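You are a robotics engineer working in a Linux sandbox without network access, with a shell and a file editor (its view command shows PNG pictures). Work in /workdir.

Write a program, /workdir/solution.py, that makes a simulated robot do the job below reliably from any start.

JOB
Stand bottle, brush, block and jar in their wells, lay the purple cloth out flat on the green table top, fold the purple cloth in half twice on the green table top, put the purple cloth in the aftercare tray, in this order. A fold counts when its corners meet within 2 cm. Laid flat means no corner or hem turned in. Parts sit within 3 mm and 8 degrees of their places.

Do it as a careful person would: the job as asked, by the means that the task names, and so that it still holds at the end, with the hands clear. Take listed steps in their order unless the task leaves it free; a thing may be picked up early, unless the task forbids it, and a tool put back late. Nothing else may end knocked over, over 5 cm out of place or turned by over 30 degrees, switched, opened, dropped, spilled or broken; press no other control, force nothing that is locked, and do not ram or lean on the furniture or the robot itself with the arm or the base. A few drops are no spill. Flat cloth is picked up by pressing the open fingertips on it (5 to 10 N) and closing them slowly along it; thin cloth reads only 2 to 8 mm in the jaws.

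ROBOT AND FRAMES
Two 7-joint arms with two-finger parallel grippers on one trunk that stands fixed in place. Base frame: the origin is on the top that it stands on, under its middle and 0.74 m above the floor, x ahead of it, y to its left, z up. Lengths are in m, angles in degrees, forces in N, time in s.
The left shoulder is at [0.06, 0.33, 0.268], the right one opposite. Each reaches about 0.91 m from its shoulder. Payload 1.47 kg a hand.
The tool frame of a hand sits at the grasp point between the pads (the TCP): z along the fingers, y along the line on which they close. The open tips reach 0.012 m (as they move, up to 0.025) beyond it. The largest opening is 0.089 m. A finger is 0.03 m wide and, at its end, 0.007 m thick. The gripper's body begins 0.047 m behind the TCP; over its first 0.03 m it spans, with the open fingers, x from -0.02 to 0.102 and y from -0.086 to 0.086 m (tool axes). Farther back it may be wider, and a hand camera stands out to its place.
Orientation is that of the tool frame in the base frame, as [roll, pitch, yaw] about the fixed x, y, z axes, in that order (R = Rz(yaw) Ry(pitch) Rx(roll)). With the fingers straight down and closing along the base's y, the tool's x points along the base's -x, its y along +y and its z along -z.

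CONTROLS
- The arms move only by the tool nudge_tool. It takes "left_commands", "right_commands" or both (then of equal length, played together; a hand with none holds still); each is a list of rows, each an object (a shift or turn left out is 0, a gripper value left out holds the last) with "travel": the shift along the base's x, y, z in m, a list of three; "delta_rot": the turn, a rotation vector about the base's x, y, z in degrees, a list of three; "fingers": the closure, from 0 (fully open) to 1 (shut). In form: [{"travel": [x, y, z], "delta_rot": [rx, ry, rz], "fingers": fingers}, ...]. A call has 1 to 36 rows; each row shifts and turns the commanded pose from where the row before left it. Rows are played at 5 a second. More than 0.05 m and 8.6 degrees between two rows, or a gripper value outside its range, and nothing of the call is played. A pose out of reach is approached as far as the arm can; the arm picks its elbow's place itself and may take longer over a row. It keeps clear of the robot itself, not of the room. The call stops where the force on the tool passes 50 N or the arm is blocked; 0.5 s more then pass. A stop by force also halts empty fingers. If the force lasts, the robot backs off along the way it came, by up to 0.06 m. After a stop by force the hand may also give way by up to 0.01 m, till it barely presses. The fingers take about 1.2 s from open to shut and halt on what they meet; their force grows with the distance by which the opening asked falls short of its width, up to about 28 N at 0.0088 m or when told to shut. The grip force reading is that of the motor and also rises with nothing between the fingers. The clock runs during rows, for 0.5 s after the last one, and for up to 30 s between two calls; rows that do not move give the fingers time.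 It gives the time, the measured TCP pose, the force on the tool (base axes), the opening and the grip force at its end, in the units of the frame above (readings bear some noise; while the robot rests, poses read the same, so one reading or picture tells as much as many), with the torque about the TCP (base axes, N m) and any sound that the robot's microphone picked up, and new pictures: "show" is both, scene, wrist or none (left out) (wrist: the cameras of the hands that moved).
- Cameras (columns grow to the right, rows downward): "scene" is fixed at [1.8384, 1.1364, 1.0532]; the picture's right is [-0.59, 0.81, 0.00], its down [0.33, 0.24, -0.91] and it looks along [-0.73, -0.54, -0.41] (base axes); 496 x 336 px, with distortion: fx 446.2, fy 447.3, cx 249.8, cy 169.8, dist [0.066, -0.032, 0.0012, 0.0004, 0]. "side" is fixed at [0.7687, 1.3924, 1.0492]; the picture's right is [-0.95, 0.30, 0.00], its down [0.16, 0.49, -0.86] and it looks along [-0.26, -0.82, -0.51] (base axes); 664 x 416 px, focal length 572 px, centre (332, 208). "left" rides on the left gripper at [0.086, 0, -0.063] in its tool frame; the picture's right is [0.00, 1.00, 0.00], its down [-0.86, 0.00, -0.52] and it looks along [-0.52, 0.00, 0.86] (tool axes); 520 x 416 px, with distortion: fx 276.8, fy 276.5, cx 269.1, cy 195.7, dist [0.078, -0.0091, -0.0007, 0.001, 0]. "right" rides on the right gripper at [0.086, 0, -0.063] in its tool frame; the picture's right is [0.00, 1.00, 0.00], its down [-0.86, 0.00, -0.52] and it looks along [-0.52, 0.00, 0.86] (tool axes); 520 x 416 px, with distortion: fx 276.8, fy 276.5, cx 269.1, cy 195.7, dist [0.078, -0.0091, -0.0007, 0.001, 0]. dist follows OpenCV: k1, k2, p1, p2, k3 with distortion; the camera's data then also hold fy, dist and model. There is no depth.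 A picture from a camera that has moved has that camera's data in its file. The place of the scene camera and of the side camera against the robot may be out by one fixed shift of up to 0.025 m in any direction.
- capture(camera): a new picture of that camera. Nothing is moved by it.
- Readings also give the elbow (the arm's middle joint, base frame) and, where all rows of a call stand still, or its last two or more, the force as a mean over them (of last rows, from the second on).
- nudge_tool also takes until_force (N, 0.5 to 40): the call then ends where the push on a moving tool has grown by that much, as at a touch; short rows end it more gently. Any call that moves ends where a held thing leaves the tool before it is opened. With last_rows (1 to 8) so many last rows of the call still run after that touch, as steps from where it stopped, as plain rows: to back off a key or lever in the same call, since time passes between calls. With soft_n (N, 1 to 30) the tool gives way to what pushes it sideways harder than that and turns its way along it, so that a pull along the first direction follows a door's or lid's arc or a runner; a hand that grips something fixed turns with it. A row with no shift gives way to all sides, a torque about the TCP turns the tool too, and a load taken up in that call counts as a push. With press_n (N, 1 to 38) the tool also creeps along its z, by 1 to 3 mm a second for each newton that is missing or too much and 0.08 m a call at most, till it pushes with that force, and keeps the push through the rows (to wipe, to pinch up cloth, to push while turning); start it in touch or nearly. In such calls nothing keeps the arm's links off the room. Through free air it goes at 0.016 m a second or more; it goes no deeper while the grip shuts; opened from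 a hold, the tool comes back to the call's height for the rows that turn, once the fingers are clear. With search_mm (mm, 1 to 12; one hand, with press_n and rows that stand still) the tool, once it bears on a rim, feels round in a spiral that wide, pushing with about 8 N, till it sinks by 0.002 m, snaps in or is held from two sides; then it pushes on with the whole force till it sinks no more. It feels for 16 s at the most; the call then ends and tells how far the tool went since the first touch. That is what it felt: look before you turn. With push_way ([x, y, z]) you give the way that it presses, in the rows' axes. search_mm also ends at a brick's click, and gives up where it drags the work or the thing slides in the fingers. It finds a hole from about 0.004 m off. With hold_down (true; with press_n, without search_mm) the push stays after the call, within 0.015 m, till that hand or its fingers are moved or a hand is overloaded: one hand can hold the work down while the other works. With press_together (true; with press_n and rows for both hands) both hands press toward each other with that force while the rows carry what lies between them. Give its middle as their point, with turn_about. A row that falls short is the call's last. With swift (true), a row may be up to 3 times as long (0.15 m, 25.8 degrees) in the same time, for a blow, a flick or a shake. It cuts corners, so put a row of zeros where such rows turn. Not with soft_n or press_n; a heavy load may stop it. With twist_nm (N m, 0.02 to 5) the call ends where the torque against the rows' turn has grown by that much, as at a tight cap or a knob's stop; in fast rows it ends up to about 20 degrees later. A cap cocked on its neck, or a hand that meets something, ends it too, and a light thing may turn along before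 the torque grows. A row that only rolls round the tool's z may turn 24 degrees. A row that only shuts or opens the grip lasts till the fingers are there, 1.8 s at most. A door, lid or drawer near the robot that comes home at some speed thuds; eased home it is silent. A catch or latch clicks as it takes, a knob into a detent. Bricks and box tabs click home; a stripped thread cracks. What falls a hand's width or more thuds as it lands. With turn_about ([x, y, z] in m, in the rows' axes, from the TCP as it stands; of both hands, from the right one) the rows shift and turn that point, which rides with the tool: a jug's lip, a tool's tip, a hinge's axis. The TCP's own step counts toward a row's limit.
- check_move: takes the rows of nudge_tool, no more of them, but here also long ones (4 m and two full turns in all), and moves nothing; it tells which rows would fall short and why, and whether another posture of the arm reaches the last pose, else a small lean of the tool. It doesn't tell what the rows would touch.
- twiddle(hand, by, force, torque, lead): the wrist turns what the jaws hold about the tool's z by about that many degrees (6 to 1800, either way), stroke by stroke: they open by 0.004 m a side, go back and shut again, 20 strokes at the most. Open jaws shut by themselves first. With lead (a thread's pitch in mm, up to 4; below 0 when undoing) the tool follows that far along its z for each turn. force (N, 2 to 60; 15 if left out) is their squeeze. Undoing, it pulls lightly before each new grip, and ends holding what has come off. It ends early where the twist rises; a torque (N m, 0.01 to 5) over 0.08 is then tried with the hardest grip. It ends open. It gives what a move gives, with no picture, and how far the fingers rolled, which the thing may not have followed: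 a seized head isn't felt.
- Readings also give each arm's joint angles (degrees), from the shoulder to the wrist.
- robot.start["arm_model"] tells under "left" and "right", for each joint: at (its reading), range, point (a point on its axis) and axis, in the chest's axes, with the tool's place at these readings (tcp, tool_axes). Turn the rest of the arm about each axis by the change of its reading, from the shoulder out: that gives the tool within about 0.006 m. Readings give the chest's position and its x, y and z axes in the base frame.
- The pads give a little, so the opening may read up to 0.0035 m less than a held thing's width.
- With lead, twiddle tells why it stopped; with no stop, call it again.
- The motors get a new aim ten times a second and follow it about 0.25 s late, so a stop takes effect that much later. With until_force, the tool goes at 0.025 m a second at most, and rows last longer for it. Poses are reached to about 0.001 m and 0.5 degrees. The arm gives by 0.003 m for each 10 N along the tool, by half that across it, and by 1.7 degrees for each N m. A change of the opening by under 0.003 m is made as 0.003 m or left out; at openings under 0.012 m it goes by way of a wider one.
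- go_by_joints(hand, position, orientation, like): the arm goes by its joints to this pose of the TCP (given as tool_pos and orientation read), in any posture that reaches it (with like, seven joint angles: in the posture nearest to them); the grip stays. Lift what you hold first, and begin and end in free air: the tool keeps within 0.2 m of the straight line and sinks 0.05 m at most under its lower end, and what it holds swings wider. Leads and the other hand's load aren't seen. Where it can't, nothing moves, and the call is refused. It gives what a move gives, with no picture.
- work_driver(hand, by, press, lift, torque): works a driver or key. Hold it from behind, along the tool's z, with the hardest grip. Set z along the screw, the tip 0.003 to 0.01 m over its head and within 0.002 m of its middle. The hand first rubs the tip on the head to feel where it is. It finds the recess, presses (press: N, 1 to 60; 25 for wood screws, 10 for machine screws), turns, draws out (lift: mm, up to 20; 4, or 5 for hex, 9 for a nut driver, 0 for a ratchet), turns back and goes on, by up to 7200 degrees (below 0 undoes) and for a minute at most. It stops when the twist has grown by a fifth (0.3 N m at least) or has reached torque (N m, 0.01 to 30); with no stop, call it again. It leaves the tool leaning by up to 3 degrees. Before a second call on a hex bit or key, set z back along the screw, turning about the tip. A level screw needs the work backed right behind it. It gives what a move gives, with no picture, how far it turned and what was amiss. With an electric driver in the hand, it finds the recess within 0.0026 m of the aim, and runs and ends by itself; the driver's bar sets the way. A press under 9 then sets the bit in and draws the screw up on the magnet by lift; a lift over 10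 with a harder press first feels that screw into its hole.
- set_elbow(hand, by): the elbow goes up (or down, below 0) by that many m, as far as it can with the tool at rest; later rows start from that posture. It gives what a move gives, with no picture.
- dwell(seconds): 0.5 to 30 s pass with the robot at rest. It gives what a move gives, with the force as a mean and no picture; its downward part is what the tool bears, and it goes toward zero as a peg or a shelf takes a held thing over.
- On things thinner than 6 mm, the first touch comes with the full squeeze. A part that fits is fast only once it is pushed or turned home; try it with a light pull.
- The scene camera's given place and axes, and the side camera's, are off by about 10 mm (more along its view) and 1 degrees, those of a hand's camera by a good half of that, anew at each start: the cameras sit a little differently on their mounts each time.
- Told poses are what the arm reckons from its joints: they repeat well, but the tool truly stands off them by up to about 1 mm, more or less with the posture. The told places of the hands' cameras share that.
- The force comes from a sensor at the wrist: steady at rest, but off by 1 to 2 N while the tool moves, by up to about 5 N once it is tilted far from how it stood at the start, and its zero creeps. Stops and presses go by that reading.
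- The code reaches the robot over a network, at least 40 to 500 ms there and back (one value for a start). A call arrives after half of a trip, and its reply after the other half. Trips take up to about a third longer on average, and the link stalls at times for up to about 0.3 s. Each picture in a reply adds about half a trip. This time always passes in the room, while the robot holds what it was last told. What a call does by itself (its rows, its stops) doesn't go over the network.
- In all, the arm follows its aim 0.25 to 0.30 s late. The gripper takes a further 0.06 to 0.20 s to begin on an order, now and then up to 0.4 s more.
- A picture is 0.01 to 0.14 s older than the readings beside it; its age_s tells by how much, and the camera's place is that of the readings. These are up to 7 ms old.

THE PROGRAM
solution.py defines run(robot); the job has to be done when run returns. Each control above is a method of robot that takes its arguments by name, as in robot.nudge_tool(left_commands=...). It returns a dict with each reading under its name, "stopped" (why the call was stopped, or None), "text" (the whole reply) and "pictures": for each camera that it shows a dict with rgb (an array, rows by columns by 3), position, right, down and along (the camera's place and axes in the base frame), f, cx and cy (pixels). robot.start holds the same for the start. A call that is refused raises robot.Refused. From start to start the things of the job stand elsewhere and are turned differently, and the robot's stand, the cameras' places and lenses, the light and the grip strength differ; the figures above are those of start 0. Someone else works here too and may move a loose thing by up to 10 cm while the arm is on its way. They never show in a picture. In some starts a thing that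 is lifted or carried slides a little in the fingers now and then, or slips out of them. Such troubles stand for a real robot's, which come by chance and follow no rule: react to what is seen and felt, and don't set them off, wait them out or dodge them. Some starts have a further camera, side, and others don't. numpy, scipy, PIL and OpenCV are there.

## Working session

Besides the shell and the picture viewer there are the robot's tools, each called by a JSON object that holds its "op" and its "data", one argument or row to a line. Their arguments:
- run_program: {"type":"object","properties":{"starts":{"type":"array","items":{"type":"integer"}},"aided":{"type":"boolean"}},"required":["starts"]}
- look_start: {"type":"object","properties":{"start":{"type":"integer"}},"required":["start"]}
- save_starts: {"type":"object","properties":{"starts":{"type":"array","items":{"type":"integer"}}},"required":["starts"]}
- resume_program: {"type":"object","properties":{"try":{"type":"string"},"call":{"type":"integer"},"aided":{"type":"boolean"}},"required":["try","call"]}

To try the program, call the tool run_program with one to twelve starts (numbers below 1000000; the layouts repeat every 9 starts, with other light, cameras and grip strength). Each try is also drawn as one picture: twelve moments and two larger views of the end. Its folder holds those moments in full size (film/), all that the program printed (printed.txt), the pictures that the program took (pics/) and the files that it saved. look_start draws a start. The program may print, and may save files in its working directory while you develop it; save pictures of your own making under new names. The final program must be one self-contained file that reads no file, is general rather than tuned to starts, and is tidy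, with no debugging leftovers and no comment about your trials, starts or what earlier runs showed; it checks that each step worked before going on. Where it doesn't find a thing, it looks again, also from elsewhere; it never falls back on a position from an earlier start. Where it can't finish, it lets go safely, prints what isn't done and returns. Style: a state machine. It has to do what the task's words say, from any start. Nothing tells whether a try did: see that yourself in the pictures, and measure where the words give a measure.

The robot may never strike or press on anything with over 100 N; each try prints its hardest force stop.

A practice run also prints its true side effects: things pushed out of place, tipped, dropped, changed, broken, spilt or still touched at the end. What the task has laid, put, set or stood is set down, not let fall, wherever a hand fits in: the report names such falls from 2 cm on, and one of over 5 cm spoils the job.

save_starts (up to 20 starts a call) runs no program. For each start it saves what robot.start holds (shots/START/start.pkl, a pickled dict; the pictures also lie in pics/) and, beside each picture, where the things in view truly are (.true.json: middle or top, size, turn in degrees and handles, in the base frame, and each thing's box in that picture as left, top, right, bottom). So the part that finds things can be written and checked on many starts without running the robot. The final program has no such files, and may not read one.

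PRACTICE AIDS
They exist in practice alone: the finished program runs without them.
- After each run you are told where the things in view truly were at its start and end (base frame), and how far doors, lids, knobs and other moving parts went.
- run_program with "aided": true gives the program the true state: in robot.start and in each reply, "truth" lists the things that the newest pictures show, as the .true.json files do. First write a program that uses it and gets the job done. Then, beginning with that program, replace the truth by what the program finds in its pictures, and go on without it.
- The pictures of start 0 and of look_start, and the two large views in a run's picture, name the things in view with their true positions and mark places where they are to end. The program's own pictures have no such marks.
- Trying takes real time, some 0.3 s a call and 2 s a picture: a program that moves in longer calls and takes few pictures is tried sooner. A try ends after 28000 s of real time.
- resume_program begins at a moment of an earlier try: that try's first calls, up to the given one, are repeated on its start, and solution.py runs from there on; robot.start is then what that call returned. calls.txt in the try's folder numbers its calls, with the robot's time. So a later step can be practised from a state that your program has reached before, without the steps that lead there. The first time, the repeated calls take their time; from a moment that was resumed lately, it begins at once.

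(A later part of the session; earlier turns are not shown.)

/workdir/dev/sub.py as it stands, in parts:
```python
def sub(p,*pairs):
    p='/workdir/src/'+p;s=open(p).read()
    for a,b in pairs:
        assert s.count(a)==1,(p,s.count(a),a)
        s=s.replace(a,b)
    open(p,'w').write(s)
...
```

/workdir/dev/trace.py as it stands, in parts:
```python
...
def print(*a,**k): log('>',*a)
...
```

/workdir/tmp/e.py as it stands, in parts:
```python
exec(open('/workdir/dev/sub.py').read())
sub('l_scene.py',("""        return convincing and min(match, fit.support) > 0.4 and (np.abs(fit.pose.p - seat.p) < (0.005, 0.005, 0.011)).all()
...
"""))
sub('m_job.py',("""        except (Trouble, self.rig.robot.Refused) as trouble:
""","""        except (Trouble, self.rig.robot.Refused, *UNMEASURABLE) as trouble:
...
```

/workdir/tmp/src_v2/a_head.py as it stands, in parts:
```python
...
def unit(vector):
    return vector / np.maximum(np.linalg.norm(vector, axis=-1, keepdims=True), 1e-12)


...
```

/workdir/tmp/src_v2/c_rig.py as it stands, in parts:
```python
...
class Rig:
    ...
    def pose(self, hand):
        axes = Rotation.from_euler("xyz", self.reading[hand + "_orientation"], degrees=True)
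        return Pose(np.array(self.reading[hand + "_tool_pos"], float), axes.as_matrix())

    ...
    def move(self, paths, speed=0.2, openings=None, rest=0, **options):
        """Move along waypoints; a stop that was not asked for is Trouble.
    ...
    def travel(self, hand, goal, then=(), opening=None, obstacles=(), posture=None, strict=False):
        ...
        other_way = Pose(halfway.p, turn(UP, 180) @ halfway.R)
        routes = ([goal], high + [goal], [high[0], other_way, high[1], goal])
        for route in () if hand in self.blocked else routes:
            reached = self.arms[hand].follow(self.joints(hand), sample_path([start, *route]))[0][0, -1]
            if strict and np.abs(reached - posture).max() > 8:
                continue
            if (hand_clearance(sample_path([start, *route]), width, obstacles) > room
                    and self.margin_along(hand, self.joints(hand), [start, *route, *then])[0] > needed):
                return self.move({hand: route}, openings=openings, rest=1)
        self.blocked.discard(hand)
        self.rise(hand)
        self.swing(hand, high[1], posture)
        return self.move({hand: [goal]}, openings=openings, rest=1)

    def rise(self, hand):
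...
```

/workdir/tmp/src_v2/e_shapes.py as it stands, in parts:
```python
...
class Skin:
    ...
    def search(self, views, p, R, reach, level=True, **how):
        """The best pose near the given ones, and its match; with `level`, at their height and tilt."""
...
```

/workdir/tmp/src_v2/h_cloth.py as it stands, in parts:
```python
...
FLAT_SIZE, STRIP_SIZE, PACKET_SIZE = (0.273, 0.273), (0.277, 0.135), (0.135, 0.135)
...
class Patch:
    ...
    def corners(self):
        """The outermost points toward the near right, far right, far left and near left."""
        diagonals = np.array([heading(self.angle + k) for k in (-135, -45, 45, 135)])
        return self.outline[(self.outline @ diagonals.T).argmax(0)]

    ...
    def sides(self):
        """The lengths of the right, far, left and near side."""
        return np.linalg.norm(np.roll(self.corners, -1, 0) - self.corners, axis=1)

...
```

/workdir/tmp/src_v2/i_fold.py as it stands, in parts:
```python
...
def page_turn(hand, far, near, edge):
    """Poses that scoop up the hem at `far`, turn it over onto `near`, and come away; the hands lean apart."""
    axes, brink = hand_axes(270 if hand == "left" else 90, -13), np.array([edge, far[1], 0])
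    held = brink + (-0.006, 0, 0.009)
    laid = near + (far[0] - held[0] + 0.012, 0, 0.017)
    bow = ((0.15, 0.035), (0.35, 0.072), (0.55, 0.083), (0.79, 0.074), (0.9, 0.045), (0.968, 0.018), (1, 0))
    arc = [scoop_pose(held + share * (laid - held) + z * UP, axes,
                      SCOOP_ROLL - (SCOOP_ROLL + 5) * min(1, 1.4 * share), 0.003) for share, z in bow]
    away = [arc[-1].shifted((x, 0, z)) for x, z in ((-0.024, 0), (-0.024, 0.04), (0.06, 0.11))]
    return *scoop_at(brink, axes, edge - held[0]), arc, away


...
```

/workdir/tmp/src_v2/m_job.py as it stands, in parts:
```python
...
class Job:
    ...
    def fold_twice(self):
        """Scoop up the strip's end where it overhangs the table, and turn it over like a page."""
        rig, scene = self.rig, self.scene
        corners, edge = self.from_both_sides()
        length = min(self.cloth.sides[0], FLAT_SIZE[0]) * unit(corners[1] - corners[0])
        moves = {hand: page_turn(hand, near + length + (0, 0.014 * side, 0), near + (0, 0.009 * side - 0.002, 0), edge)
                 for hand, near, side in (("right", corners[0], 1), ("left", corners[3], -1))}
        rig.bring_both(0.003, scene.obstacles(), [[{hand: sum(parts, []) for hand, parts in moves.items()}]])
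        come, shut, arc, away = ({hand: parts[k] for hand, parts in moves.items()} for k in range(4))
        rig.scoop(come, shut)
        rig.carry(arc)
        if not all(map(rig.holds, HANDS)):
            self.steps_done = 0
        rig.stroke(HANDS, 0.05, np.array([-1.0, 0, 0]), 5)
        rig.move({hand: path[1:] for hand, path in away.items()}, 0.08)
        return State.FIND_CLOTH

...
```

```bash
cd /workdir && cat > dev/f4.py <<'E'
import sys,glob,re,numpy as np
np.set_printoptions(linewidth=200,precision=1,suppress=True)
for r in sorted(glob.glob('/workdir/runs/*_start*')):
    n=int(r.split('/')[-1][:3])
    if n<int(sys.argv[1]): continue
    try: L=open(r+'/log.txt').read().split('\n')
    except: continue
    k=[i for i,l in enumerate(L) if l.startswith('STATE FOLD_TWICE')]
    if len(k)!=1: continue
    k=k[0];get=lambda l:np.array(eval(l[l.index('[['):l.index(']]')+2]),float)
    j=[i for i in range(k,len(L)) if L[i].startswith('> scooped')][0]
    seen=1e3*get([l for l in L[:j] if l.startswith('> cloth [[')][-1])
    edge=1e3*float([l for l in L[:j] if l.startswith('> edge')][-1].split()[4])
    if ' r p' not in L[j-1] or ' r p' not in L[j+1]: continue
    o=[]
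    for h,c in (('r',0),('l',3)):
        P=lambda l:1e3*np.array(eval(re.search(' '+h+r' p(\[[^\]]*\])',l)[1]))
        o+=[h,np.array([P(L[j-i])[0]-edge for i in (4,3,2,1)]),np.array([P(L[j-i])[2] for i in (4,1)]),round(P(L[j+1])[0]-2*seen[c,0]+edge-273,1)]
    print(r.split('/')[-1][:13],*o,''.join(l.split()[2][0]+l.split()[3][0]+' ' for l in L[k:j-4] if l.startswith('  #') and 'capture' not in l))
E
python3 dev/f4.py 129
```

```text
131_start201 r [  6.8 -23.  -35.5   6.8] [55.  31.7] 14.5 l [  7.3 -23.4 -35.2   6.4] [55.6 31.6] 12.9 nr gr gr nr gl nl 
131_start202 r [  7.4 -23.1 -35.2   6.8] [54.7 30.8] 14.6 l [  7.2 -23.6 -35.4   5.6] [55.1 31.4] 12.3 nr gr nr nl 
131_start203 r [  7.1 -23.8 -34.9   6.8] [53.9 30.8] 14.7 l [  7.3 -23.7 -35.6   6.7] [55.7 31.8] 13.0 nr gr nr nl 
131_start204 r [  7.6 -22.9 -34.9   7.4] [54.3 30.5] 15.4 l [  6.8 -23.5 -35.7   6.3] [54.1 30.9] 12.2 nr gr nr gl nl 
131_start205 r [  7.6 -23.5 -34.7   6.4] [54.7 30.5] 14.6 l [  7.3 -22.5 -35.2   6.6] [55.4 31.7] 13.1 nr gr nr nl 
131_start206 r [  7.3 -23.  -34.9   6.5] [54.8 30.8] 15.1 l [  8.  -23.  -35.4   6.3] [55.3 30.8] 12.9 nr gr nr gl nl 
131_start207 r [  7.2 -23.2 -34.9   6.1] [54.5 30.5] 14.4 l [  7.1 -22.9 -35.1   6.3] [54.7 31.4] 13.3 nr gr nr gl nl 
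131_start208 r [  7.4 -23.  -35.    7. ] [54.9 31.4] 14.7 l [  7.2 -23.3 -34.9   6.8] [54.  30.6] 13.2 nr gr nr gl gl gl nl 
131_start209 r [  7.7 -23.  -35.1   6.9] [54.2 30.2] 14.6 l [  7.3 -23.5 -35.6   6.3] [55.  31.3] 13.4 nr gr nr gl gl gl nl 
131_start210 r [  6.9 -23.2 -35.5   6.1] [54.5 30.5] 14.2 l [  6.9 -23.9 -35.4   5.7] [54.7 31.2] 12.1 nr gr nr gl gl gl gl nl 
131_start211 r [  6.9 -23.6 -35.4   6.3] [54.7 31.2] 14.7 l [  6.8 -23.5 -35.6   6.5] [55.  31.1] 12.4 nr gr nr gl gl nl 
132_start200 r [ 10.1 -20.5 -32.5   9.5] [53.  29.1] 17.8 l [  7.4 -23.2 -34.8   7.2] [54.9 31.7] 15.6 nr nr nr gl nl 
133_start1002 r [  7.  -23.4 -35.7   6.2] [54.6 30.8] 14.9 l [  6.9 -24.1 -35.5   6.1] [54.9 30.9] 13.6 nr gr nr gl nl 
```

```bash
cd /workdir && grep -n "go_by\|capture" runs/134_start1019/calls.txt | tail -12; python3 - <<'E'
exec(open('dev/sub.py').read())
sub('c_rig.py',
('''                return self.move({hand: route}, openings=openings, rest=1)
''','''                return self.arrive(hand, route, openings)
'''),
('''        return self.move({hand: [goal]}, openings=openings, rest=1)
''','''        return self.arrive(hand, [goal], openings)

    def arrive(self, hand, route, openings):
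        """Follow a route; the next move is reckoned from where the hand has really come to rest."""
        self.move({hand: route}, openings=openings, rest=2)
        self.aim[hand] = self.pose(hand)
'''))
sub('m_job.py',
('''        length = min(self.cloth.sides[0], FLAT_SIZE[0]) * unit(corners[1] - corners[0])
''','''        length = corners[1] - corners[0]
'''))
sub('i_fold.py',('far[0] - held[0] + 0.012','far[0] - held[0] + 0.0065'))
E
dev/j.sh "film=()"
```

```text
190:190 393.1 s capture
191:191 397.4 s go_by_joints
192:192 400.1 s go_by_joints
194:194 401.4 s capture
195:195 405.4 s go_by_joints
196:196 408.9 s go_by_joints
208:208 443.0 s capture
216:216 461.9 s capture
228:228 497.8 s go_by_joints
229:229 500.7 s go_by_joints
232:232 503.3 s capture
234:234 505.7 s capture
```

{"op": "run_program", "data": {
  "starts": [1019,212,213,214,215,216,217,218,219,220,221,222],
  "aided": true
}}

```text
start 1019: the program ran to its end; ended at 493 s after 221 calls; force stops 0; side effects: none; picture: runs/135_start1019/film.png
truly, at the start (base frame, m): aftercare tray middle [0.357, -0.382, 0.014], turned 88.0 degrees; chain wash bottle middle [0.359, -0.16, 0.04], turned 76.0 degrees; chain brush middle [0.26, -0.176, 0.038], turned 77.0 degrees; buffing block middle [0.353, -0.112, 0.03], turned 113.0 degrees; polish jar middle [0.442, -0.112, 0.021], turned 86.0 degrees; purple cloth middle [0.341, 0.232, 0.013], its own corners [[0.453, 0.169, 0.001], [0.467, 0.329, 0.003], [0.196, 0.301, 0.001], [0.205, 0.143, 0.007]], 61% lying open; green table top top [0.185, -0.072, 0.0], turned -90.0 degrees; aftercare tray top [0.389, -0.383, 0.004], turned -92.0 degrees; wooden tray middle [0.245, 0.145, 0.009], turned 82.0 degrees
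truly, at the end (base frame, m): aftercare tray middle [0.357, -0.381, 0.014], turned 88.0 degrees; chain wash bottle middle [0.264, -0.446, 0.044], turned 76.0 degrees; chain brush middle [0.265, -0.404, 0.042], turned 77.0 degrees; buffing block middle [0.266, -0.366, 0.034], turned 89.0 degrees; polish jar middle [0.268, -0.317, 0.025], turned 86.0 degrees; purple cloth middle [0.394, -0.391, 0.008], its own corners [[0.326, -0.327, 0.007], [0.329, -0.322, 0.009], [0.328, -0.328, 0.01], [0.329, -0.329, 0.005]], 27% lying open; green table top top [0.185, -0.072, 0.0], turned -90.0 degrees; aftercare tray top [0.389, -0.382, 0.004], turned -92.0 degrees; wooden tray middle [0.245, 0.145, 0.009], turned 82.0 degrees; battery pack middle [0.27, 0.468, 0.025], turned 90.0 degrees; red lead middle [0.385, 0.538, 0.003]; yellow lead middle [0.465, 0.538, 0.003]; lens stand middle [0.269, 0.57, 0.055], turned 90.0 degrees

start 212: the program ran to its end; ended at 539 s after 236 calls; force stops 0; side effects: none; picture: runs/135_start212/film.png
truly, at the start (base frame, m): aftercare tray middle [0.379, -0.384, 0.014], turned 90.0 degrees; chain wash bottle middle [0.257, -0.12, 0.04], turned 106.0 degrees; chain brush middle [0.313, -0.132, 0.038], turned 110.0 degrees; buffing block middle [0.405, -0.221, 0.03], turned 89.0 degrees; polish jar middle [0.464, -0.135, 0.021], turned 109.0 degrees; purple cloth middle [0.341, 0.23, 0.014], its own corners [[0.463, 0.172, 0.006], [0.462, 0.318, 0.006], [0.196, 0.299, 0.008], [0.204, 0.143, 0.007]], 60% lying open; green table top top [0.185, -0.072, 0.0], turned -90.0 degrees; aftercare tray top [0.411, -0.384, 0.004], turned -90.0 degrees; wooden tray middle [0.338, 0.216, 0.009], turned 93.0 degrees
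truly, at the end (base frame, m): aftercare tray middle [0.379, -0.384, 0.014], turned 90.0 degrees; chain wash bottle middle [0.286, -0.451, 0.044], turned 111.0 degrees; chain brush middle [0.286, -0.409, 0.042], turned 114.0 degrees; buffing block middle [0.286, -0.372, 0.034], turned 90.0 degrees; polish jar middle [0.286, -0.322, 0.025], turned 105.0 degrees; purple cloth middle [0.413, -0.389, 0.008], its own corners [[0.338, -0.33, 0.007], [0.347, -0.325, 0.009], [0.346, -0.33, 0.01], [0.34, -0.329, 0.005]], 28% lying open; green table top top [0.185, -0.072, 0.0], turned -90.0 degrees; aftercare tray top [0.411, -0.384, 0.004], turned -90.0 degrees; wooden tray middle [0.338, 0.216, 0.009], turned 93.0 degrees; battery pack middle [0.27, 0.468, 0.025], turned 90.0 degrees; red lead middle [0.385, 0.538, 0.003]; yellow lead middle [0.465, 0.538, 0.003]; lens stand middle [0.269, 0.57, 0.055], turned 90.0 degrees

start 213: the program ran to its end; ended at 495 s after 229 calls; force stops 0; side effects: none; picture: runs/135_start213/film.png
truly, at the start (base frame, m): aftercare tray middle [0.378, -0.396, 0.014], turned 88.0 degrees; chain wash bottle middle [0.306, -0.148, 0.04], turned 52.0 degrees; chain brush middle [0.245, -0.127, 0.038], turned 65.0 degrees; buffing block middle [0.349, -0.235, 0.03], turned 117.0 degrees; polish jar middle [0.416, -0.135, 0.021], turned 98.0 degrees; purple cloth middle [0.341, 0.235, 0.011], its own corners [[0.455, 0.157, 0.001], [0.467, 0.328, 0.003], [0.196, 0.299, 0.001], [0.208, 0.145, 0.006]], 61% lying open; green table top top [0.185, -0.072, 0.0], turned -90.0 degrees; aftercare tray top [0.41, -0.398, 0.004], turned -92.0 degrees; wooden tray middle [0.277, 0.115, 0.009], turned 70.0 degrees
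truly, at the end (base frame, m): aftercare tray middle [0.378, -0.397, 0.014], turned 88.0 degrees; chain wash bottle middle [0.284, -0.46, 0.044], turned 52.0 degrees; chain brush middle [0.285, -0.418, 0.042], turned 45.0 degrees; buffing block middle [0.287, -0.381, 0.034], turned 88.0 degrees; polish jar middle [0.29, -0.331, 0.025], turned 98.0 degrees; purple cloth middle [0.413, -0.408, 0.008], its own corners [[0.347, -0.342, 0.007], [0.349, -0.336, 0.009], [0.347, -0.346, 0.012], [0.353, -0.342, 0.005]], 27% lying open; green table top top [0.185, -0.072, 0.0], turned -90.0 degrees; aftercare tray top [0.41, -0.398, 0.004], turned -92.0 degrees; wooden tray middle [0.282, 0.152, 0.009], turned 79.0 degrees; battery pack middle [0.27, 0.468, 0.025], turned 90.0 degrees; red lead middle [0.385, 0.538, 0.003]; yellow lead middle [0.465, 0.538, 0.003]; lens stand middle [0.269, 0.57, 0.055], turned 90.0 degrees

start 214: the program ran to its end; ended at 498 s after 230 calls; force stops 0; side effects: none; picture: runs/135_start214/film.png
truly, at the start (base frame, m): aftercare tray middle [0.372, -0.402, 0.014], turned 93.0 degrees; chain wash bottle middle [0.273, -0.257, 0.04], turned 66.0 degrees; chain brush middle [0.23, -0.166, 0.038], turned 57.0 degrees; buffing block middle [0.356, -0.131, 0.03], turned 54.0 degrees; polish jar middle [0.493, -0.118, 0.021], turned 116.0 degrees; purple cloth middle [0.341, 0.233, 0.011], its own corners [[0.443, 0.186, 0.003], [0.467, 0.328, 0.003], [0.196, 0.299, 0.001], [0.204, 0.145, 0.007]], 61% lying open; green table top top [0.185, -0.072, 0.0], turned -90.0 degrees; aftercare tray top [0.404, -0.4, 0.004], turned -87.0 degrees; wooden tray middle [0.262, 0.129, 0.009], turned 84.0 degrees
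truly, at the end (base frame, m): aftercare tray middle [0.373, -0.403, 0.014], turned 93.0 degrees; chain wash bottle middle [0.286, -0.475, 0.044], turned 67.0 degrees; chain brush middle [0.282, -0.434, 0.042], turned 13.0 degrees; buffing block middle [0.28, -0.396, 0.034], turned 93.0 degrees; polish jar middle [0.277, -0.347, 0.025], turned 116.0 degrees; purple cloth middle [0.409, -0.407, 0.008], its own corners [[0.331, -0.351, 0.007], [0.341, -0.344, 0.009], [0.338, -0.352, 0.01], [0.336, -0.351, 0.005]], 27% lying open; green table top top [0.185, -0.072, 0.0], turned -90.0 degrees; aftercare tray top [0.405, -0.401, 0.004], turned -87.0 degrees; wooden tray middle [0.262, 0.129, 0.009], turned 84.0 degrees; battery pack middle [0.27, 0.468, 0.025], turned 90.0 degrees; red lead middle [0.385, 0.538, 0.003]; yellow lead middle [0.465, 0.538, 0.003]; lens stand middle [0.269, 0.57, 0.055], turned 90.0 degrees

start 215: the program ran to its end; ended at 561 s after 219 calls; force stops 0; side effects: none; picture: runs/135_start215/film.png
truly, at the start (base frame, m): aftercare tray middle [0.301, -0.399, 0.014], turned 85.0 degrees; chain wash bottle middle [0.176, -0.23, 0.04], turned 62.0 degrees; chain brush middle [0.257, -0.221, 0.038], turned 96.0 degrees; buffing block middle [0.328, -0.251, 0.03], turned 90.0 degrees; polish jar middle [0.472, -0.19, 0.021], turned 129.0 degrees; purple cloth middle [0.341, 0.238, 0.01], its own corners [[0.447, 0.18, 0.001], [0.468, 0.328, 0.003], [0.196, 0.3, 0.001], [0.207, 0.143, 0.007]], 61% lying open; green table top top [0.185, -0.073, 0.0], turned -90.0 degrees; aftercare tray top [0.333, -0.401, 0.004], turned -95.0 degrees; wooden tray middle [0.272, 0.119, 0.009], turned 103.0 degrees
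truly, at the end (base frame, m): aftercare tray middle [0.3, -0.4, 0.014], turned 84.0 degrees; chain wash bottle middle [0.202, -0.458, 0.044], turned 61.0 degrees; chain brush middle [0.207, -0.416, 0.042], turned 50.0 degrees; buffing block middle [0.209, -0.379, 0.034], turned 84.0 degrees; polish jar middle [0.213, -0.33, 0.025], turned 128.0 degrees; purple cloth middle [0.334, -0.41, 0.008], its own corners [[0.265, -0.343, 0.007], [0.274, -0.337, 0.009], [0.27, -0.346, 0.01], [0.271, -0.343, 0.005]], 27% lying open; green table top top [0.185, -0.073, 0.0], turned -90.0 degrees; aftercare tray top [0.332, -0.403, 0.004], turned -96.0 degrees; wooden tray middle [0.273, 0.141, 0.009], turned 98.0 degrees; battery pack middle [0.27, 0.468, 0.025], turned 90.0 degrees; red lead middle [0.385, 0.538, 0.003]; yellow lead middle [0.465, 0.538, 0.003]; lens stand middle [0.269, 0.57, 0.055], turned 90.0 degrees

start 216: the program ran to its end; ended at 546 s after 237 calls; force stops 0; side effects: none; picture: runs/135_start216/film.png
truly, at the start (base frame, m): aftercare tray middle [0.339, -0.394, 0.014], turned 86.0 degrees; chain wash bottle middle [0.187, -0.213, 0.04], turned 103.0 degrees; chain brush middle [0.267, -0.153, 0.038], turned 98.0 degrees; buffing block middle [0.357, -0.254, 0.03], turned 100.0 degrees; polish jar middle [0.466, -0.193, 0.021], turned 91.0 degrees; purple cloth middle [0.341, 0.232, 0.013], its own corners [[0.457, 0.168, 0.001], [0.467, 0.328, 0.003], [0.196, 0.3, 0.001], [0.206, 0.143, 0.007]], 62% lying open; green table top top [0.185, -0.072, 0.0], turned -90.0 degrees; aftercare tray top [0.371, -0.396, 0.004], turned -94.0 degrees; wooden tray middle [0.228, 0.145, 0.009], turned 85.0 degrees
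truly, at the end (base frame, m): aftercare tray middle [0.34, -0.394, 0.014], turned 84.0 degrees; chain wash bottle middle [0.241, -0.452, 0.044], turned 101.0 degrees; chain brush middle [0.245, -0.409, 0.042], turned 76.0 degrees; buffing block middle [0.25, -0.372, 0.034], turned 83.0 degrees; polish jar middle [0.254, -0.324, 0.025], turned 91.0 degrees; purple cloth middle [0.377, -0.405, 0.008], its own corners [[0.311, -0.334, 0.007], [0.321, -0.331, 0.008], [0.318, -0.338, 0.01], [0.315, -0.335, 0.005]], 27% lying open; green table top top [0.185, -0.072, 0.0], turned -90.0 degrees; aftercare tray top [0.372, -0.397, 0.004], turned -96.0 degrees; wooden tray middle [0.228, 0.145, 0.009], turned 85.0 degrees; battery pack middle [0.27, 0.468, 0.025], turned 90.0 degrees; red lead middle [0.385, 0.538, 0.003]; yellow lead middle [0.465, 0.538, 0.003]; lens stand middle [0.269, 0.57, 0.055], turned 90.0 degrees

start 217: the program ran to its end; ended at 547 s after 244 calls; force stops 0; side effects: none; picture: runs/135_start217/film.png
truly, at the start (base frame, m): aftercare tray middle [0.288, -0.376, 0.014], turned 89.0 degrees; chain wash bottle middle [0.164, -0.109, 0.04], turned 126.0 degrees; chain brush middle [0.238, -0.128, 0.038], turned 94.0 degrees; buffing block middle [0.415, -0.167, 0.03], turned 61.0 degrees; polish jar middle [0.486, -0.286, 0.021], turned 66.0 degrees; purple cloth middle [0.341, 0.232, 0.012], its own corners [[0.458, 0.135, 0.026], [0.464, 0.327, 0.003], [0.195, 0.302, 0.001], [0.205, 0.142, 0.007]], 63% lying open; green table top top [0.185, -0.072, 0.0], turned -90.0 degrees; aftercare tray top [0.32, -0.376, 0.004], turned -91.0 degrees; wooden tray middle [0.299, 0.153, 0.009], turned 81.0 degrees
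truly, at the end (base frame, m): aftercare tray middle [0.288, -0.376, 0.014], turned 90.0 degrees; chain wash bottle middle [0.195, -0.443, 0.044], turned 130.0 degrees; chain brush middle [0.195, -0.4, 0.042], turned 74.0 degrees; buffing block middle [0.196, -0.363, 0.034], turned 89.0 degrees; polish jar middle [0.196, -0.315, 0.025], turned 69.0 degrees; purple cloth middle [0.323, -0.383, 0.008], its own corners [[0.25, -0.32, 0.008], [0.256, -0.315, 0.009], [0.254, -0.324, 0.01], [0.255, -0.32, 0.005]], 29% lying open; green table top top [0.185, -0.072, 0.0], turned -90.0 degrees; aftercare tray top [0.32, -0.376, 0.004], turned -90.0 degrees; wooden tray middle [0.299, 0.153, 0.009], turned 81.0 degrees; battery pack middle [0.27, 0.468, 0.025], turned 90.0 degrees; red lead middle [0.385, 0.538, 0.003]; yellow lead middle [0.465, 0.538, 0.003]; lens stand middle [0.269, 0.57, 0.055], turned 90.0 degrees

start 218: the program ran to its end; ended at 487 s after 218 calls; force stops 0; side effects: none; picture: runs/135_start218/film.png
truly, at the start (base frame, m): aftercare tray middle [0.357, -0.382, 0.014], turned 88.0 degrees; chain wash bottle middle [0.359, -0.16, 0.04], turned 76.0 degrees; chain brush middle [0.26, -0.176, 0.038], turned 77.0 degrees; buffing block middle [0.353, -0.112, 0.03], turned 113.0 degrees; polish jar middle [0.442, -0.112, 0.021], turned 86.0 degrees; purple cloth middle [0.341, 0.232, 0.013], its own corners [[0.453, 0.169, 0.001], [0.467, 0.329, 0.003], [0.196, 0.301, 0.001], [0.205, 0.143, 0.007]], 61% lying open; green table top top [0.185, -0.072, 0.0], turned -90.0 degrees; aftercare tray top [0.389, -0.383, 0.004], turned -92.0 degrees; wooden tray middle [0.245, 0.145, 0.009], turned 82.0 degrees
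truly, at the end (base frame, m): aftercare tray middle [0.358, -0.383, 0.014], turned 88.0 degrees; chain wash bottle middle [0.264, -0.447, 0.044], turned 76.0 degrees; chain brush middle [0.265, -0.405, 0.042], turned 77.0 degrees; buffing block middle [0.266, -0.368, 0.034], turned 89.0 degrees; polish jar middle [0.268, -0.318, 0.025], turned 86.0 degrees; purple cloth middle [0.393, -0.388, 0.008], its own corners [[0.323, -0.324, 0.007], [0.325, -0.32, 0.009], [0.322, -0.329, 0.01], [0.327, -0.326, 0.005]], 26% lying open; green table top top [0.185, -0.072, 0.0], turned -90.0 degrees; aftercare tray top [0.39, -0.384, 0.004], turned -92.0 degrees; wooden tray middle [0.245, 0.145, 0.009], turned 82.0 degrees; battery pack middle [0.27, 0.468, 0.025], turned 90.0 degrees; red lead middle [0.385, 0.538, 0.003]; yellow lead middle [0.465, 0.538, 0.003]; lens stand middle [0.269, 0.57, 0.055], turned 90.0 degrees

start 219: the program ran to its end; ended at 557 s after 233 calls; force stops 0; side effects: none; picture: runs/135_start219/film.png
truly, at the start (base frame, m): aftercare tray middle [0.369, -0.384, 0.014], turned 89.0 degrees; chain wash bottle middle [0.346, -0.156, 0.04], turned 124.0 degrees; chain brush middle [0.2, -0.131, 0.038], turned 78.0 degrees; buffing block middle [0.333, -0.235, 0.03], turned 71.0 degrees; polish jar middle [0.481, -0.157, 0.021], turned 67.0 degrees; purple cloth middle [0.341, 0.231, 0.015], its own corners [[0.459, 0.182, 0.006], [0.465, 0.319, 0.023], [0.198, 0.301, 0.006], [0.205, 0.143, 0.007]], 60% lying open; green table top top [0.185, -0.073, 0.0], turned -90.0 degrees; aftercare tray top [0.401, -0.384, 0.004], turned -91.0 degrees; wooden tray middle [0.303, 0.222, 0.009], turned 91.0 degrees
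truly, at the end (base frame, m): aftercare tray middle [0.369, -0.386, 0.014], turned 88.0 degrees; chain wash bottle middle [0.274, -0.45, 0.044], turned 122.0 degrees; chain brush middle [0.276, -0.408, 0.042], turned 32.0 degrees; buffing block middle [0.278, -0.37, 0.034], turned 88.0 degrees; polish jar middle [0.28, -0.322, 0.025], turned 67.0 degrees; purple cloth middle [0.408, -0.388, 0.008], its own corners [[0.342, -0.319, 0.007], [0.347, -0.314, 0.009], [0.345, -0.322, 0.01], [0.346, -0.322, 0.005]], 27% lying open; green table top top [0.185, -0.073, 0.0], turned -90.0 degrees; aftercare tray top [0.401, -0.387, 0.004], turned -92.0 degrees; wooden tray middle [0.303, 0.222, 0.009], turned 91.0 degrees; battery pack middle [0.27, 0.468, 0.025], turned 90.0 degrees; red lead middle [0.385, 0.538, 0.003]; yellow lead middle [0.465, 0.538, 0.003]; lens stand middle [0.269, 0.57, 0.055], turned 90.0 degrees

start 220: the program ran to its end; ended at 589 s after 218 calls; force stops 0; side effects: none; picture: runs/135_start220/film.png
truly, at the start (base frame, m): aftercare tray middle [0.339, -0.39, 0.014], turned 84.0 degrees; chain wash bottle middle [0.207, -0.148, 0.04], turned 53.0 degrees; chain brush middle [0.245, -0.201, 0.038], turned 113.0 degrees; buffing block middle [0.321, -0.172, 0.03], turned 81.0 degrees; polish jar middle [0.432, -0.148, 0.021], turned 116.0 degrees; purple cloth middle [0.341, 0.232, 0.013], its own corners [[0.452, 0.19, 0.009], [0.468, 0.327, 0.003], [0.196, 0.3, 0.001], [0.204, 0.144, 0.007]], 61% lying open; green table top top [0.185, -0.072, 0.0], turned -90.0 degrees; aftercare tray top [0.371, -0.393, 0.004], turned -96.0 degrees; wooden tray middle [0.271, 0.138, 0.009], turned 94.0 degrees
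truly, at the end (base frame, m): aftercare tray middle [0.339, -0.392, 0.014], turned 84.0 degrees; chain wash bottle middle [0.24, -0.45, 0.044], turned 53.0 degrees; chain brush middle [0.244, -0.407, 0.042], turned 69.0 degrees; buffing block middle [0.25, -0.37, 0.034], turned 83.0 degrees; polish jar middle [0.254, -0.322, 0.025], turned 115.0 degrees; purple cloth middle [0.373, -0.402, 0.008], its own corners [[0.305, -0.334, 0.008], [0.313, -0.329, 0.009], [0.311, -0.338, 0.011], [0.311, -0.336, 0.005]], 27% lying open; green table top top [0.185, -0.072, 0.0], turned -90.0 degrees; aftercare tray top [0.371, -0.396, 0.004], turned -96.0 degrees; wooden tray middle [0.271, 0.138, 0.009], turned 94.0 degrees; battery pack middle [0.27, 0.468, 0.025], turned 90.0 degrees; red lead middle [0.385, 0.538, 0.003]; yellow lead middle [0.465, 0.538, 0.003]; lens stand middle [0.269, 0.57, 0.055], turned 90.0 degrees

start 221: the program ran to its end; ended at 516 s after 222 calls; force stops 0; side effects: none; picture: runs/135_start221/film.png
truly, at the start (base frame, m): aftercare tray middle [0.379, -0.384, 0.014], turned 90.0 degrees; chain wash bottle middle [0.257, -0.12, 0.04], turned 106.0 degrees; chain brush middle [0.313, -0.132, 0.038], turned 110.0 degrees; buffing block middle [0.405, -0.221, 0.03], turned 89.0 degrees; polish jar middle [0.464, -0.135, 0.021], turned 109.0 degrees; purple cloth middle [0.341, 0.23, 0.014], its own corners [[0.463, 0.172, 0.006], [0.462, 0.318, 0.006], [0.196, 0.299, 0.008], [0.204, 0.143, 0.007]], 60% lying open; green table top top [0.185, -0.072, 0.0], turned -90.0 degrees; aftercare tray top [0.411, -0.384, 0.004], turned -90.0 degrees; wooden tray middle [0.338, 0.216, 0.009], turned 93.0 degrees
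truly, at the end (base frame, m): aftercare tray middle [0.379, -0.384, 0.014], turned 90.0 degrees; chain wash bottle middle [0.287, -0.452, 0.044], turned 106.0 degrees; chain brush middle [0.287, -0.409, 0.042], turned 110.0 degrees; buffing block middle [0.288, -0.372, 0.034], turned 90.0 degrees; polish jar middle [0.288, -0.323, 0.025], turned 109.0 degrees; purple cloth middle [0.414, -0.386, 0.008], its own corners [[0.339, -0.327, 0.007], [0.347, -0.319, 0.009], [0.344, -0.328, 0.01], [0.344, -0.327, 0.005]], 27% lying open; green table top top [0.185, -0.072, 0.0], turned -90.0 degrees; aftercare tray top [0.411, -0.384, 0.004], turned -90.0 degrees; wooden tray middle [0.338, 0.216, 0.009], turned 93.0 degrees; battery pack middle [0.27, 0.468, 0.025], turned 90.0 degrees; red lead middle [0.385, 0.538, 0.003]; yellow lead middle [0.465, 0.538, 0.003]; lens stand middle [0.269, 0.57, 0.055], turned 90.0 degrees

start 222: the program ran to its end; ended at 701 s after 268 calls; force stops 0; side effects: none; picture: runs/135_start222/film.png
truly, at the start (base frame, m): aftercare tray middle [0.378, -0.397, 0.014], turned 88.0 degrees; chain wash bottle middle [0.306, -0.148, 0.04], turned 52.0 degrees; chain brush middle [0.245, -0.127, 0.038], turned 65.0 degrees; buffing block middle [0.349, -0.235, 0.03], turned 117.0 degrees; polish jar middle [0.416, -0.135, 0.021], turned 98.0 degrees; purple cloth middle [0.341, 0.235, 0.011], its own corners [[0.455, 0.157, 0.001], [0.467, 0.328, 0.003], [0.196, 0.299, 0.001], [0.208, 0.145, 0.006]], 61% lying open; green table top top [0.185, -0.073, 0.0], turned -90.0 degrees; aftercare tray top [0.41, -0.398, 0.004], turned -92.0 degrees; wooden tray middle [0.277, 0.115, 0.009], turned 70.0 degrees
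truly, at the end (base frame, m): aftercare tray middle [0.377, -0.4, 0.014], turned 87.0 degrees; chain wash bottle middle [0.282, -0.463, 0.044], turned 49.0 degrees; chain brush middle [0.284, -0.421, 0.042], turned 44.0 degrees; buffing block middle [0.286, -0.384, 0.034], turned 87.0 degrees; polish jar middle [0.288, -0.334, 0.025], turned 98.0 degrees; purple cloth middle [0.413, -0.403, 0.008], its own corners [[0.346, -0.334, 0.008], [0.352, -0.33, 0.009], [0.349, -0.34, 0.011], [0.351, -0.336, 0.005]], 27% lying open; green table top top [0.185, -0.073, 0.0], turned -90.0 degrees; aftercare tray top [0.409, -0.401, 0.004], turned -93.0 degrees; wooden tray middle [0.281, 0.152, 0.009], turned 79.0 degrees; battery pack middle [0.27, 0.468, 0.025], turned 90.0 degrees; red lead middle [0.385, 0.538, 0.003]; yellow lead middle [0.465, 0.538, 0.003]; lens stand middle [0.269, 0.57, 0.055], turned 90.0 degrees
```

```bash
cd /workdir; python3 dev/sum.py 135; python3 dev/f3.py 135; python3 dev/f4.py 135 | cut -c1-140
```

```text
135_start1019 L2 Srgsrgsrgsrgsf.MD.L.P.1.h.(9)2.h.(14)Tc(8)!
135_start212 L5 SfrgsrgsrgsrgXfrgsf.MD.L.P.1.h.(7)2.h.(12)Tc(10)!
      1 x CARRY_PART: stopped in row 6 (right hand): the held thing left the tool; the commanded pose is now
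135_start213 L6 Srgsrgsrgsrgsf.M.MD.L.P.1.h.(10)2.h.(12)Tc(11)!
135_start214 L7 Srgsrgsrgsrgsf.MD.L.P.1.h.(7)2.h.(15)Tc(12)!
135_start215 L8 Srgsrgsrgsrgsf.M.MD.L.P.1.h.(7)2.h.(13)Tc(11)!
135_start216 L0 Srgsrgsrgsrgsf.MD.L.P.1.h.h.(7)2.h.(11)Tc(10)!
135_start217 L1 SrgsrgsrgsrgXfrgsXf.MD.L.P.1.h.(7)2.h.(11)Tc(9)!
      1 x CARRY_PART: stopped in row 5 (right hand): the held thing left the tool; the commanded pose is now
      1 x SEAT_PART: the arm fell short
135_start218 L2 Srgsrgsrgsrgsf.MD.L.P.1.h.(9)2.h.(12)Tc(10)!
135_start219 L3 Srgsrgsrgsrgsf.MD.L.P.1.h.(6)2.h.h.(11)Tc(9)!
135_start220 L4 Srgsrgsrgsrgsf.MD.L.P.1.h.(9)2.h.(15)Tc(9)!
135_start221 L5 Sfrgsrgsrgsrgsf.MD.L.P.1.h.(10)2.h.(13)Tc(11)!
135_start222 L6 SrgsrgsrgXfrgdfrgsrgsf.M.MD.L.P.1.h.(7)2.h.(12)Tc(11)!
      1 x CARRY_PART: stopped in row 5 (right hand): the held thing left the tool; the commanded pose is now
off  phys flap basemove aim | gz ez len e_near e_far droop y
 -8.0 -20.2  10.8   2.0  14.2 | 31.4 43.1 278.8 -2.1  0.2 -1.0 -148 135_start1019
 -4.0 -22.6   8.7   1.0  19.6 | 31.5 43.6 277.5  0.9  0.9 -0.5 -125 135_start212
 -6.0 -23.3  10.3   0.5  17.8 | 30.7 42.7 277.7 -0.9  1.8 -2.0 -153 135_start213
 -6.0 -25.2   8.6  -1.0  18.2 | 30.7 43.0 280.5 -1.0  2.0  0.0 -156 135_start214
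 -6.0 -24.3   8.1   0.0  18.3 | 30.7 43.7 278.9 -0.1  1.3 -0.5 -148 135_start215
 -0.5 -23.8   7.1  -2.0  21.3 | 30.6 42.6 275.7  3.0  1.7 -1.0 -149 135_start216
 -3.0 -23.0  10.9  -1.0  19.0 | 31.3 43.8 278.9  0.2  1.6 -0.5 -142 135_start217
 -6.5 -18.7  10.7   3.0  15.2 | 30.6 43.2 279.8 -1.2  1.1  0.0 -149 135_start218
 -3.5 -21.7   9.5  -1.0  17.2 | 31.7 43.4 279.8 -0.8  1.5 -0.5 -127 135_start219
 -6.5 -21.8   9.3   2.0  17.3 | 31.1 43.5 278.4 -0.4  1.0 -1.5 -144 135_start220
 -4.5 -21.8  10.6  -1.5  15.8 | 30.7 43.0 276.9  0.0 -0.6 -0.5 -129 135_start221
  0.5 -22.2  10.6  -3.5  19.2 | 31.3 43.1 278.4  0.8  1.7 -1.5 -158 135_start222
[  -4.5   -22.38    9.6    -0.12   17.76   31.03   43.23  278.44   -0.13    1.18   -0.79 -144.04] 
 [ 2.44  1.69  1.2   1.82  1.91  0.38  0.37  1.28  1.25  0.72  0.59 10.63] 
 [[ 1.   -0.26 -0.19 -0.82  0.73  0.16 -0.14 -0.43  0.81  0.34 -0.16  0.  ]
 [-0.26  1.    0.62  0.54 -0.7   0.23  0.06  0.14 -0.41 -0.5   0.05  0.2 ]]
135_start1019 r [  7.3 -24.  -35.6   6.1] [54.7 31.4] 15.8 l [  6.9 -23.2 -35.6   6.4] [54.6 31.4] 13.7 nr gr nr gl nl 
135_start212 r [  8.  -22.8 -34.3   6.5] [54.8 31.5] 15.8 l [  6.8 -23.5 -35.4   6.5] [55.  31.1] 12.8 nr gr nr gl nl 
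135_start213 r [  7.  -23.2 -34.9   6.8] [54.4 30.7] 14.8 l [  7.4 -23.5 -35.2   6.8] [54.8 30.6] 12.7 nr nr nr gl nl 
135_start214 r [  7.  -23.4 -35.6   6.3] [54.1 30.7] 18.4 l [  7.1 -23.6 -35.    6.5] [54.1 30.7] 15.0 nr gr nr nl 
135_start215 r [  7.4 -23.6 -35.2   6.7] [54.9 30.7] 16.3 l [  7.3 -23.6 -35.2   6.2] [54.4 30.7] 14.8 nr gr nr gl gl gl nl 
135_start216 r [  7.2 -23.6 -35.5   6.9] [54.9 30.6] 12.4 l [  6.9 -23.9 -35.5   6. ] [54.7 30.9] 11.2 nr gr nr gl nl 
135_start217 r [  7.8 -23.9 -35.2   6.2] [55.  31.3] 16.9 l [  7.4 -23.1 -34.7   7. ] [54.5 30.8] 14.9 nr gr nr gl gl nl 
135_start218 r [  7.  -23.6 -35.9   5.2] [54.  30.6] 16.9 l [  6.9 -23.5 -35.8   6.3] [54.8 31.5] 15.8 nr gr nr gl nl 
135_start219 r [  6.6 -23.4 -35.2   6.4] [55.1 31.7] 16.9 l [  7.2 -23.8 -35.9   5.5] [55.2 31.5] 14.8 nr gr nr gl gl nl 
135_start220 r [  7.1 -23.  -35.2   6.3] [54.8 31.1] 15.8 l [  7.6 -22.6 -35.2   6.3] [55.1 31.1] 14.6 nr gr nr gl nl 
135_start221 r [  6.8 -23.7 -35.2   6.1] [54.8 30.7] 14.2 l [  7.1 -23.6 -34.9   6.4] [54.9 31.2] 13.0 nr gr nr gl nl 
135_start222 r [  7.1 -23.4 -34.9   6.4] [54.7 31.3] 15.7 l [  7.  -23.3 -35.4   6.1] [54.7 31.3] 14.7 nr gr nr gl nl 
```

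```bash
cd /workdir && grep -n "0.0065" src/*.py; wc -l src/*.py; cat dev/build.py; cat dev/static.py
```

```text
src/i_fold.py:192:    laid = near + (far[0] - held[0] + 0.0065, 0, 0.017)
   141 src/a_head.py
   205 src/b_arm.py
   367 src/c_rig.py
   129 src/d_view.py
   231 src/e_shapes.py
   231 src/f_things.py
   181 src/g_plan.py
   127 src/h_cloth.py
   218 src/i_fold.py
   154 src/l_scene.py
   473 src/m_job.py
  2457 total
import sys,glob,re
s='\n\n\n'.join(open(f).read().strip('\n') for f in sorted(glob.glob('/workdir/src/*.py')))
if len(sys.argv)==1: s=re.sub(r"^ *print\('.*\n",'',s+'\n',flags=re.M)
for f in sys.argv[1:]: s+='\n\n'+open(f).read()
open('/workdir/solution.py','w').write(s.rstrip()+'\n')
import ast,re,collections
s=open('/workdir/solution.py').read();t=ast.parse(s)
print(len(s.split('\n')),'lines; long:',[i+1 for i,l in enumerate(s.split('\n')) if len(l)>120])
print('prints:',[l.strip() for l in s.split('\n') if 'print(' in l])
print('files:',re.findall(r'\bopen\(|pickle|imwrite|truth|PAR\b',s))
words=collections.Counter(re.findall(r'[A-Za-z_]\w*',s))
defs=[n.name for n in ast.walk(t) if isinstance(n,(ast.FunctionDef,ast.ClassDef))]+[x.id for n in ast.walk(t) if isinstance(n,ast.Assign) for g in n.targets for x in ast.walk(g) if isinstance(x,ast.Name)]
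print('once:',sorted({d for d in defs if words[d]==1 and not words[d.upper()]}))
for f in ast.walk(t):
    if isinstance(f,ast.FunctionDef):
        st={x.id for x in ast.walk(f) if isinstance(x,ast.Name) and isinstance(x.ctx,ast.Store)}|{a.arg for a in f.args.args}
        ld={x.id for x in ast.walk(f) if isinstance(x,ast.Name) and isinstance(x.ctx,ast.Load)}
        u=st-ld-{'_','self','cls'}
        if u: print('unused in',f.name,u)
print('words:',[l.strip()[:90] for l in s.split('\n') if re.search(r'(#|""").*\b(trial|earlier|run \d|tuned|debug|TODO|start \d)',l)])
```

```bash
cd /workdir && sed -n 150,218p src/i_fold.py
```

```text
             (-0.012, 0.016, 25), (-0.004, 0.009, 25), (0, 0.005, 25)]
    return lift + [(crease + (0, y, z), 0, roll, span) for y, z, roll in sweep]


SCOOP_ROLL = 32
OVERHANG = 0.018  # of the far corner that reaches least
PACKET_GRIP = 0.029  # past the bulge of the crease, which the upper finger would drag along


def shift_to_edge(cloth, length, edge, spot):
    """Where to press on the folded cloth and where to slide that place, unless its end overhangs as it should."""
    far, corners, lane = cloth.far_side, cloth.corners[1:3], spot.p[1] + 0.053
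    in_lane = abs(far.p[1] - lane) < 0.025
    if in_lane and -0.003 < corners[:, 0].min() - edge - OVERHANG < 0.007 and abs(cloth.angle) < 5:
        return None
    goal = np.array([edge + OVERHANG - far.local(corners)[:, 0].min(), far.p[1] if in_lane else lane, 0])
    lead = (length / 2 - 0.04) * unit(goal - far.p)[0]
    back = Pose(np.array([lead - length / 2, 0, 0]), np.eye(3))
    return far @ back, Pose(goal, np.eye(3)) @ back


def scoop_pose(point, axes, roll, opening):
    """The pose, rolled from those axes toward the table, that puts the far fingertip's inner edge at the point."""
    R = turn((0, 1, 0), roll) @ axes
    outward = R[:, 1] * np.sign(R[0, 1])
    return Pose(point - (tip_reach(opening) + 0.0015) * R[:, 2] - opening / 2 * outward, R)


def scoop_at(brink, axes, depth):
    """Poses that bring one finger up under cloth that overhangs the table's edge, and those in which they shut."""
    way = [(0.038, 0.17), (0.038, 0.02), (0.038, -0.033), (0.007, -0.033),
           (0.003, -0.004), (-0.001, 0.007), (-0.005, 0.009)]
    come = [scoop_pose(brink + (x, 0, z), axes, SCOOP_ROLL - 14 * (z > 0.1), MAX_OPENING) for x, z in way]
    shut = [scoop_pose(brink + (-0.005 - (depth - 0.005) * share ** 2, 0, 0.009), axes, SCOOP_ROLL,
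                       MAX_OPENING + share * (0.003 - MAX_OPENING)) for share in np.linspace(0, 1, 9)[1:]]
    return come, shut


def page_turn(hand, far, near, edge):
    """Poses that scoop up the hem at `far`, turn it over onto `near`, and come away; the hands lean apart."""
    axes, brink = hand_axes(270 if hand == "left" else 90, -13), np.array([edge, far[1], 0])
    held = brink + (-0.006, 0, 0.009)
    laid = near + (far[0] - held[0] + 0.0065, 0, 0.017)
    bow = ((0.15, 0.035), (0.35, 0.072), (0.55, 0.083), (0.79, 0.074), (0.9, 0.045), (0.968, 0.018), (1, 0))
    arc = [scoop_pose(held + share * (laid - held) + z * UP, axes,
                      SCOOP_ROLL - (SCOOP_ROLL + 5) * min(1, 1.4 * share), 0.003) for share, z in bow]
    away = [arc[-1].shifted((x, 0, z)) for x, z in ((-0.024, 0), (-0.024, 0.04), (0.06, 0.11))]
    return *scoop_at(brink, axes, edge - held[0]), arc, away


def stowing_way(cloth, edge, tray):
    """Poses that scoop up the packet by its crease, swing it round to face the tray, and draw it over the rim."""
    def crease_at(point, angle, roll):
        return tips_at(point, turn(heading(angle + 90), roll) @ hand_axes(angle + 90))

    def compartment(y, z):
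        return tray.apply((Tray.compartment_x + 0.002, y, z))

    crease = cloth.far_side.p
    brink = np.array([edge, crease[1], 0])
    end = bearing(tray.R[:, 0]) - 90 - bearing(crease - cloth.corners[[0, 3]].mean(0))
    middle, lead = crease - (CLOTH_SIDE / 4, 0, 0), CLOTH_SIDE / 4 - PACKET_GRIP
    pivot = [crease_at(middle + share ** 2 * (compartment(0.24, 0) - middle) + lead * heading(share * end)
                       + (0.03 * np.sin(np.pi * share), 0, 0.02), share * end, SCOOP_ROLL * (1 - share / 2))
             for share in (0.25, 0.5, 0.75, 1)]
    bow = ((0.13, 0.045, 16), (0.03, 0.05, 10), (0.02 - lead, 0.035, 2), (-lead, 0.018, 0))
    over = [crease_at(compartment(y, z), end, roll) for y, z, roll in bow]
    depth = max(0.005, PACKET_GRIP - (crease[0] - edge))
    return *scoop_at(brink, hand_axes(90), depth), pivot + over, [over[-1].raised(0.1)]
```

```bash
cd /workdir && sed -i 's/held\[0\] + 0.0065, 0, 0.017/held[0] + 0.007, 0, 0.017/' src/i_fold.py && python3 dev/build.py && python3 dev/static.py && cp solution.py tmp/final_v3.py && rm -rf tmp/src_v3 && cp -r src tmp/src_v3 && python3 -c "import solution"
```

```text
2443 lines; long: []
prints: ['print(f"{state.name}: {trouble}")', 'print("Not done: " + ", ".join(undone) + "." if undone else "The job is done.")']
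files: []
once: ['__matmul__']
words: []
```

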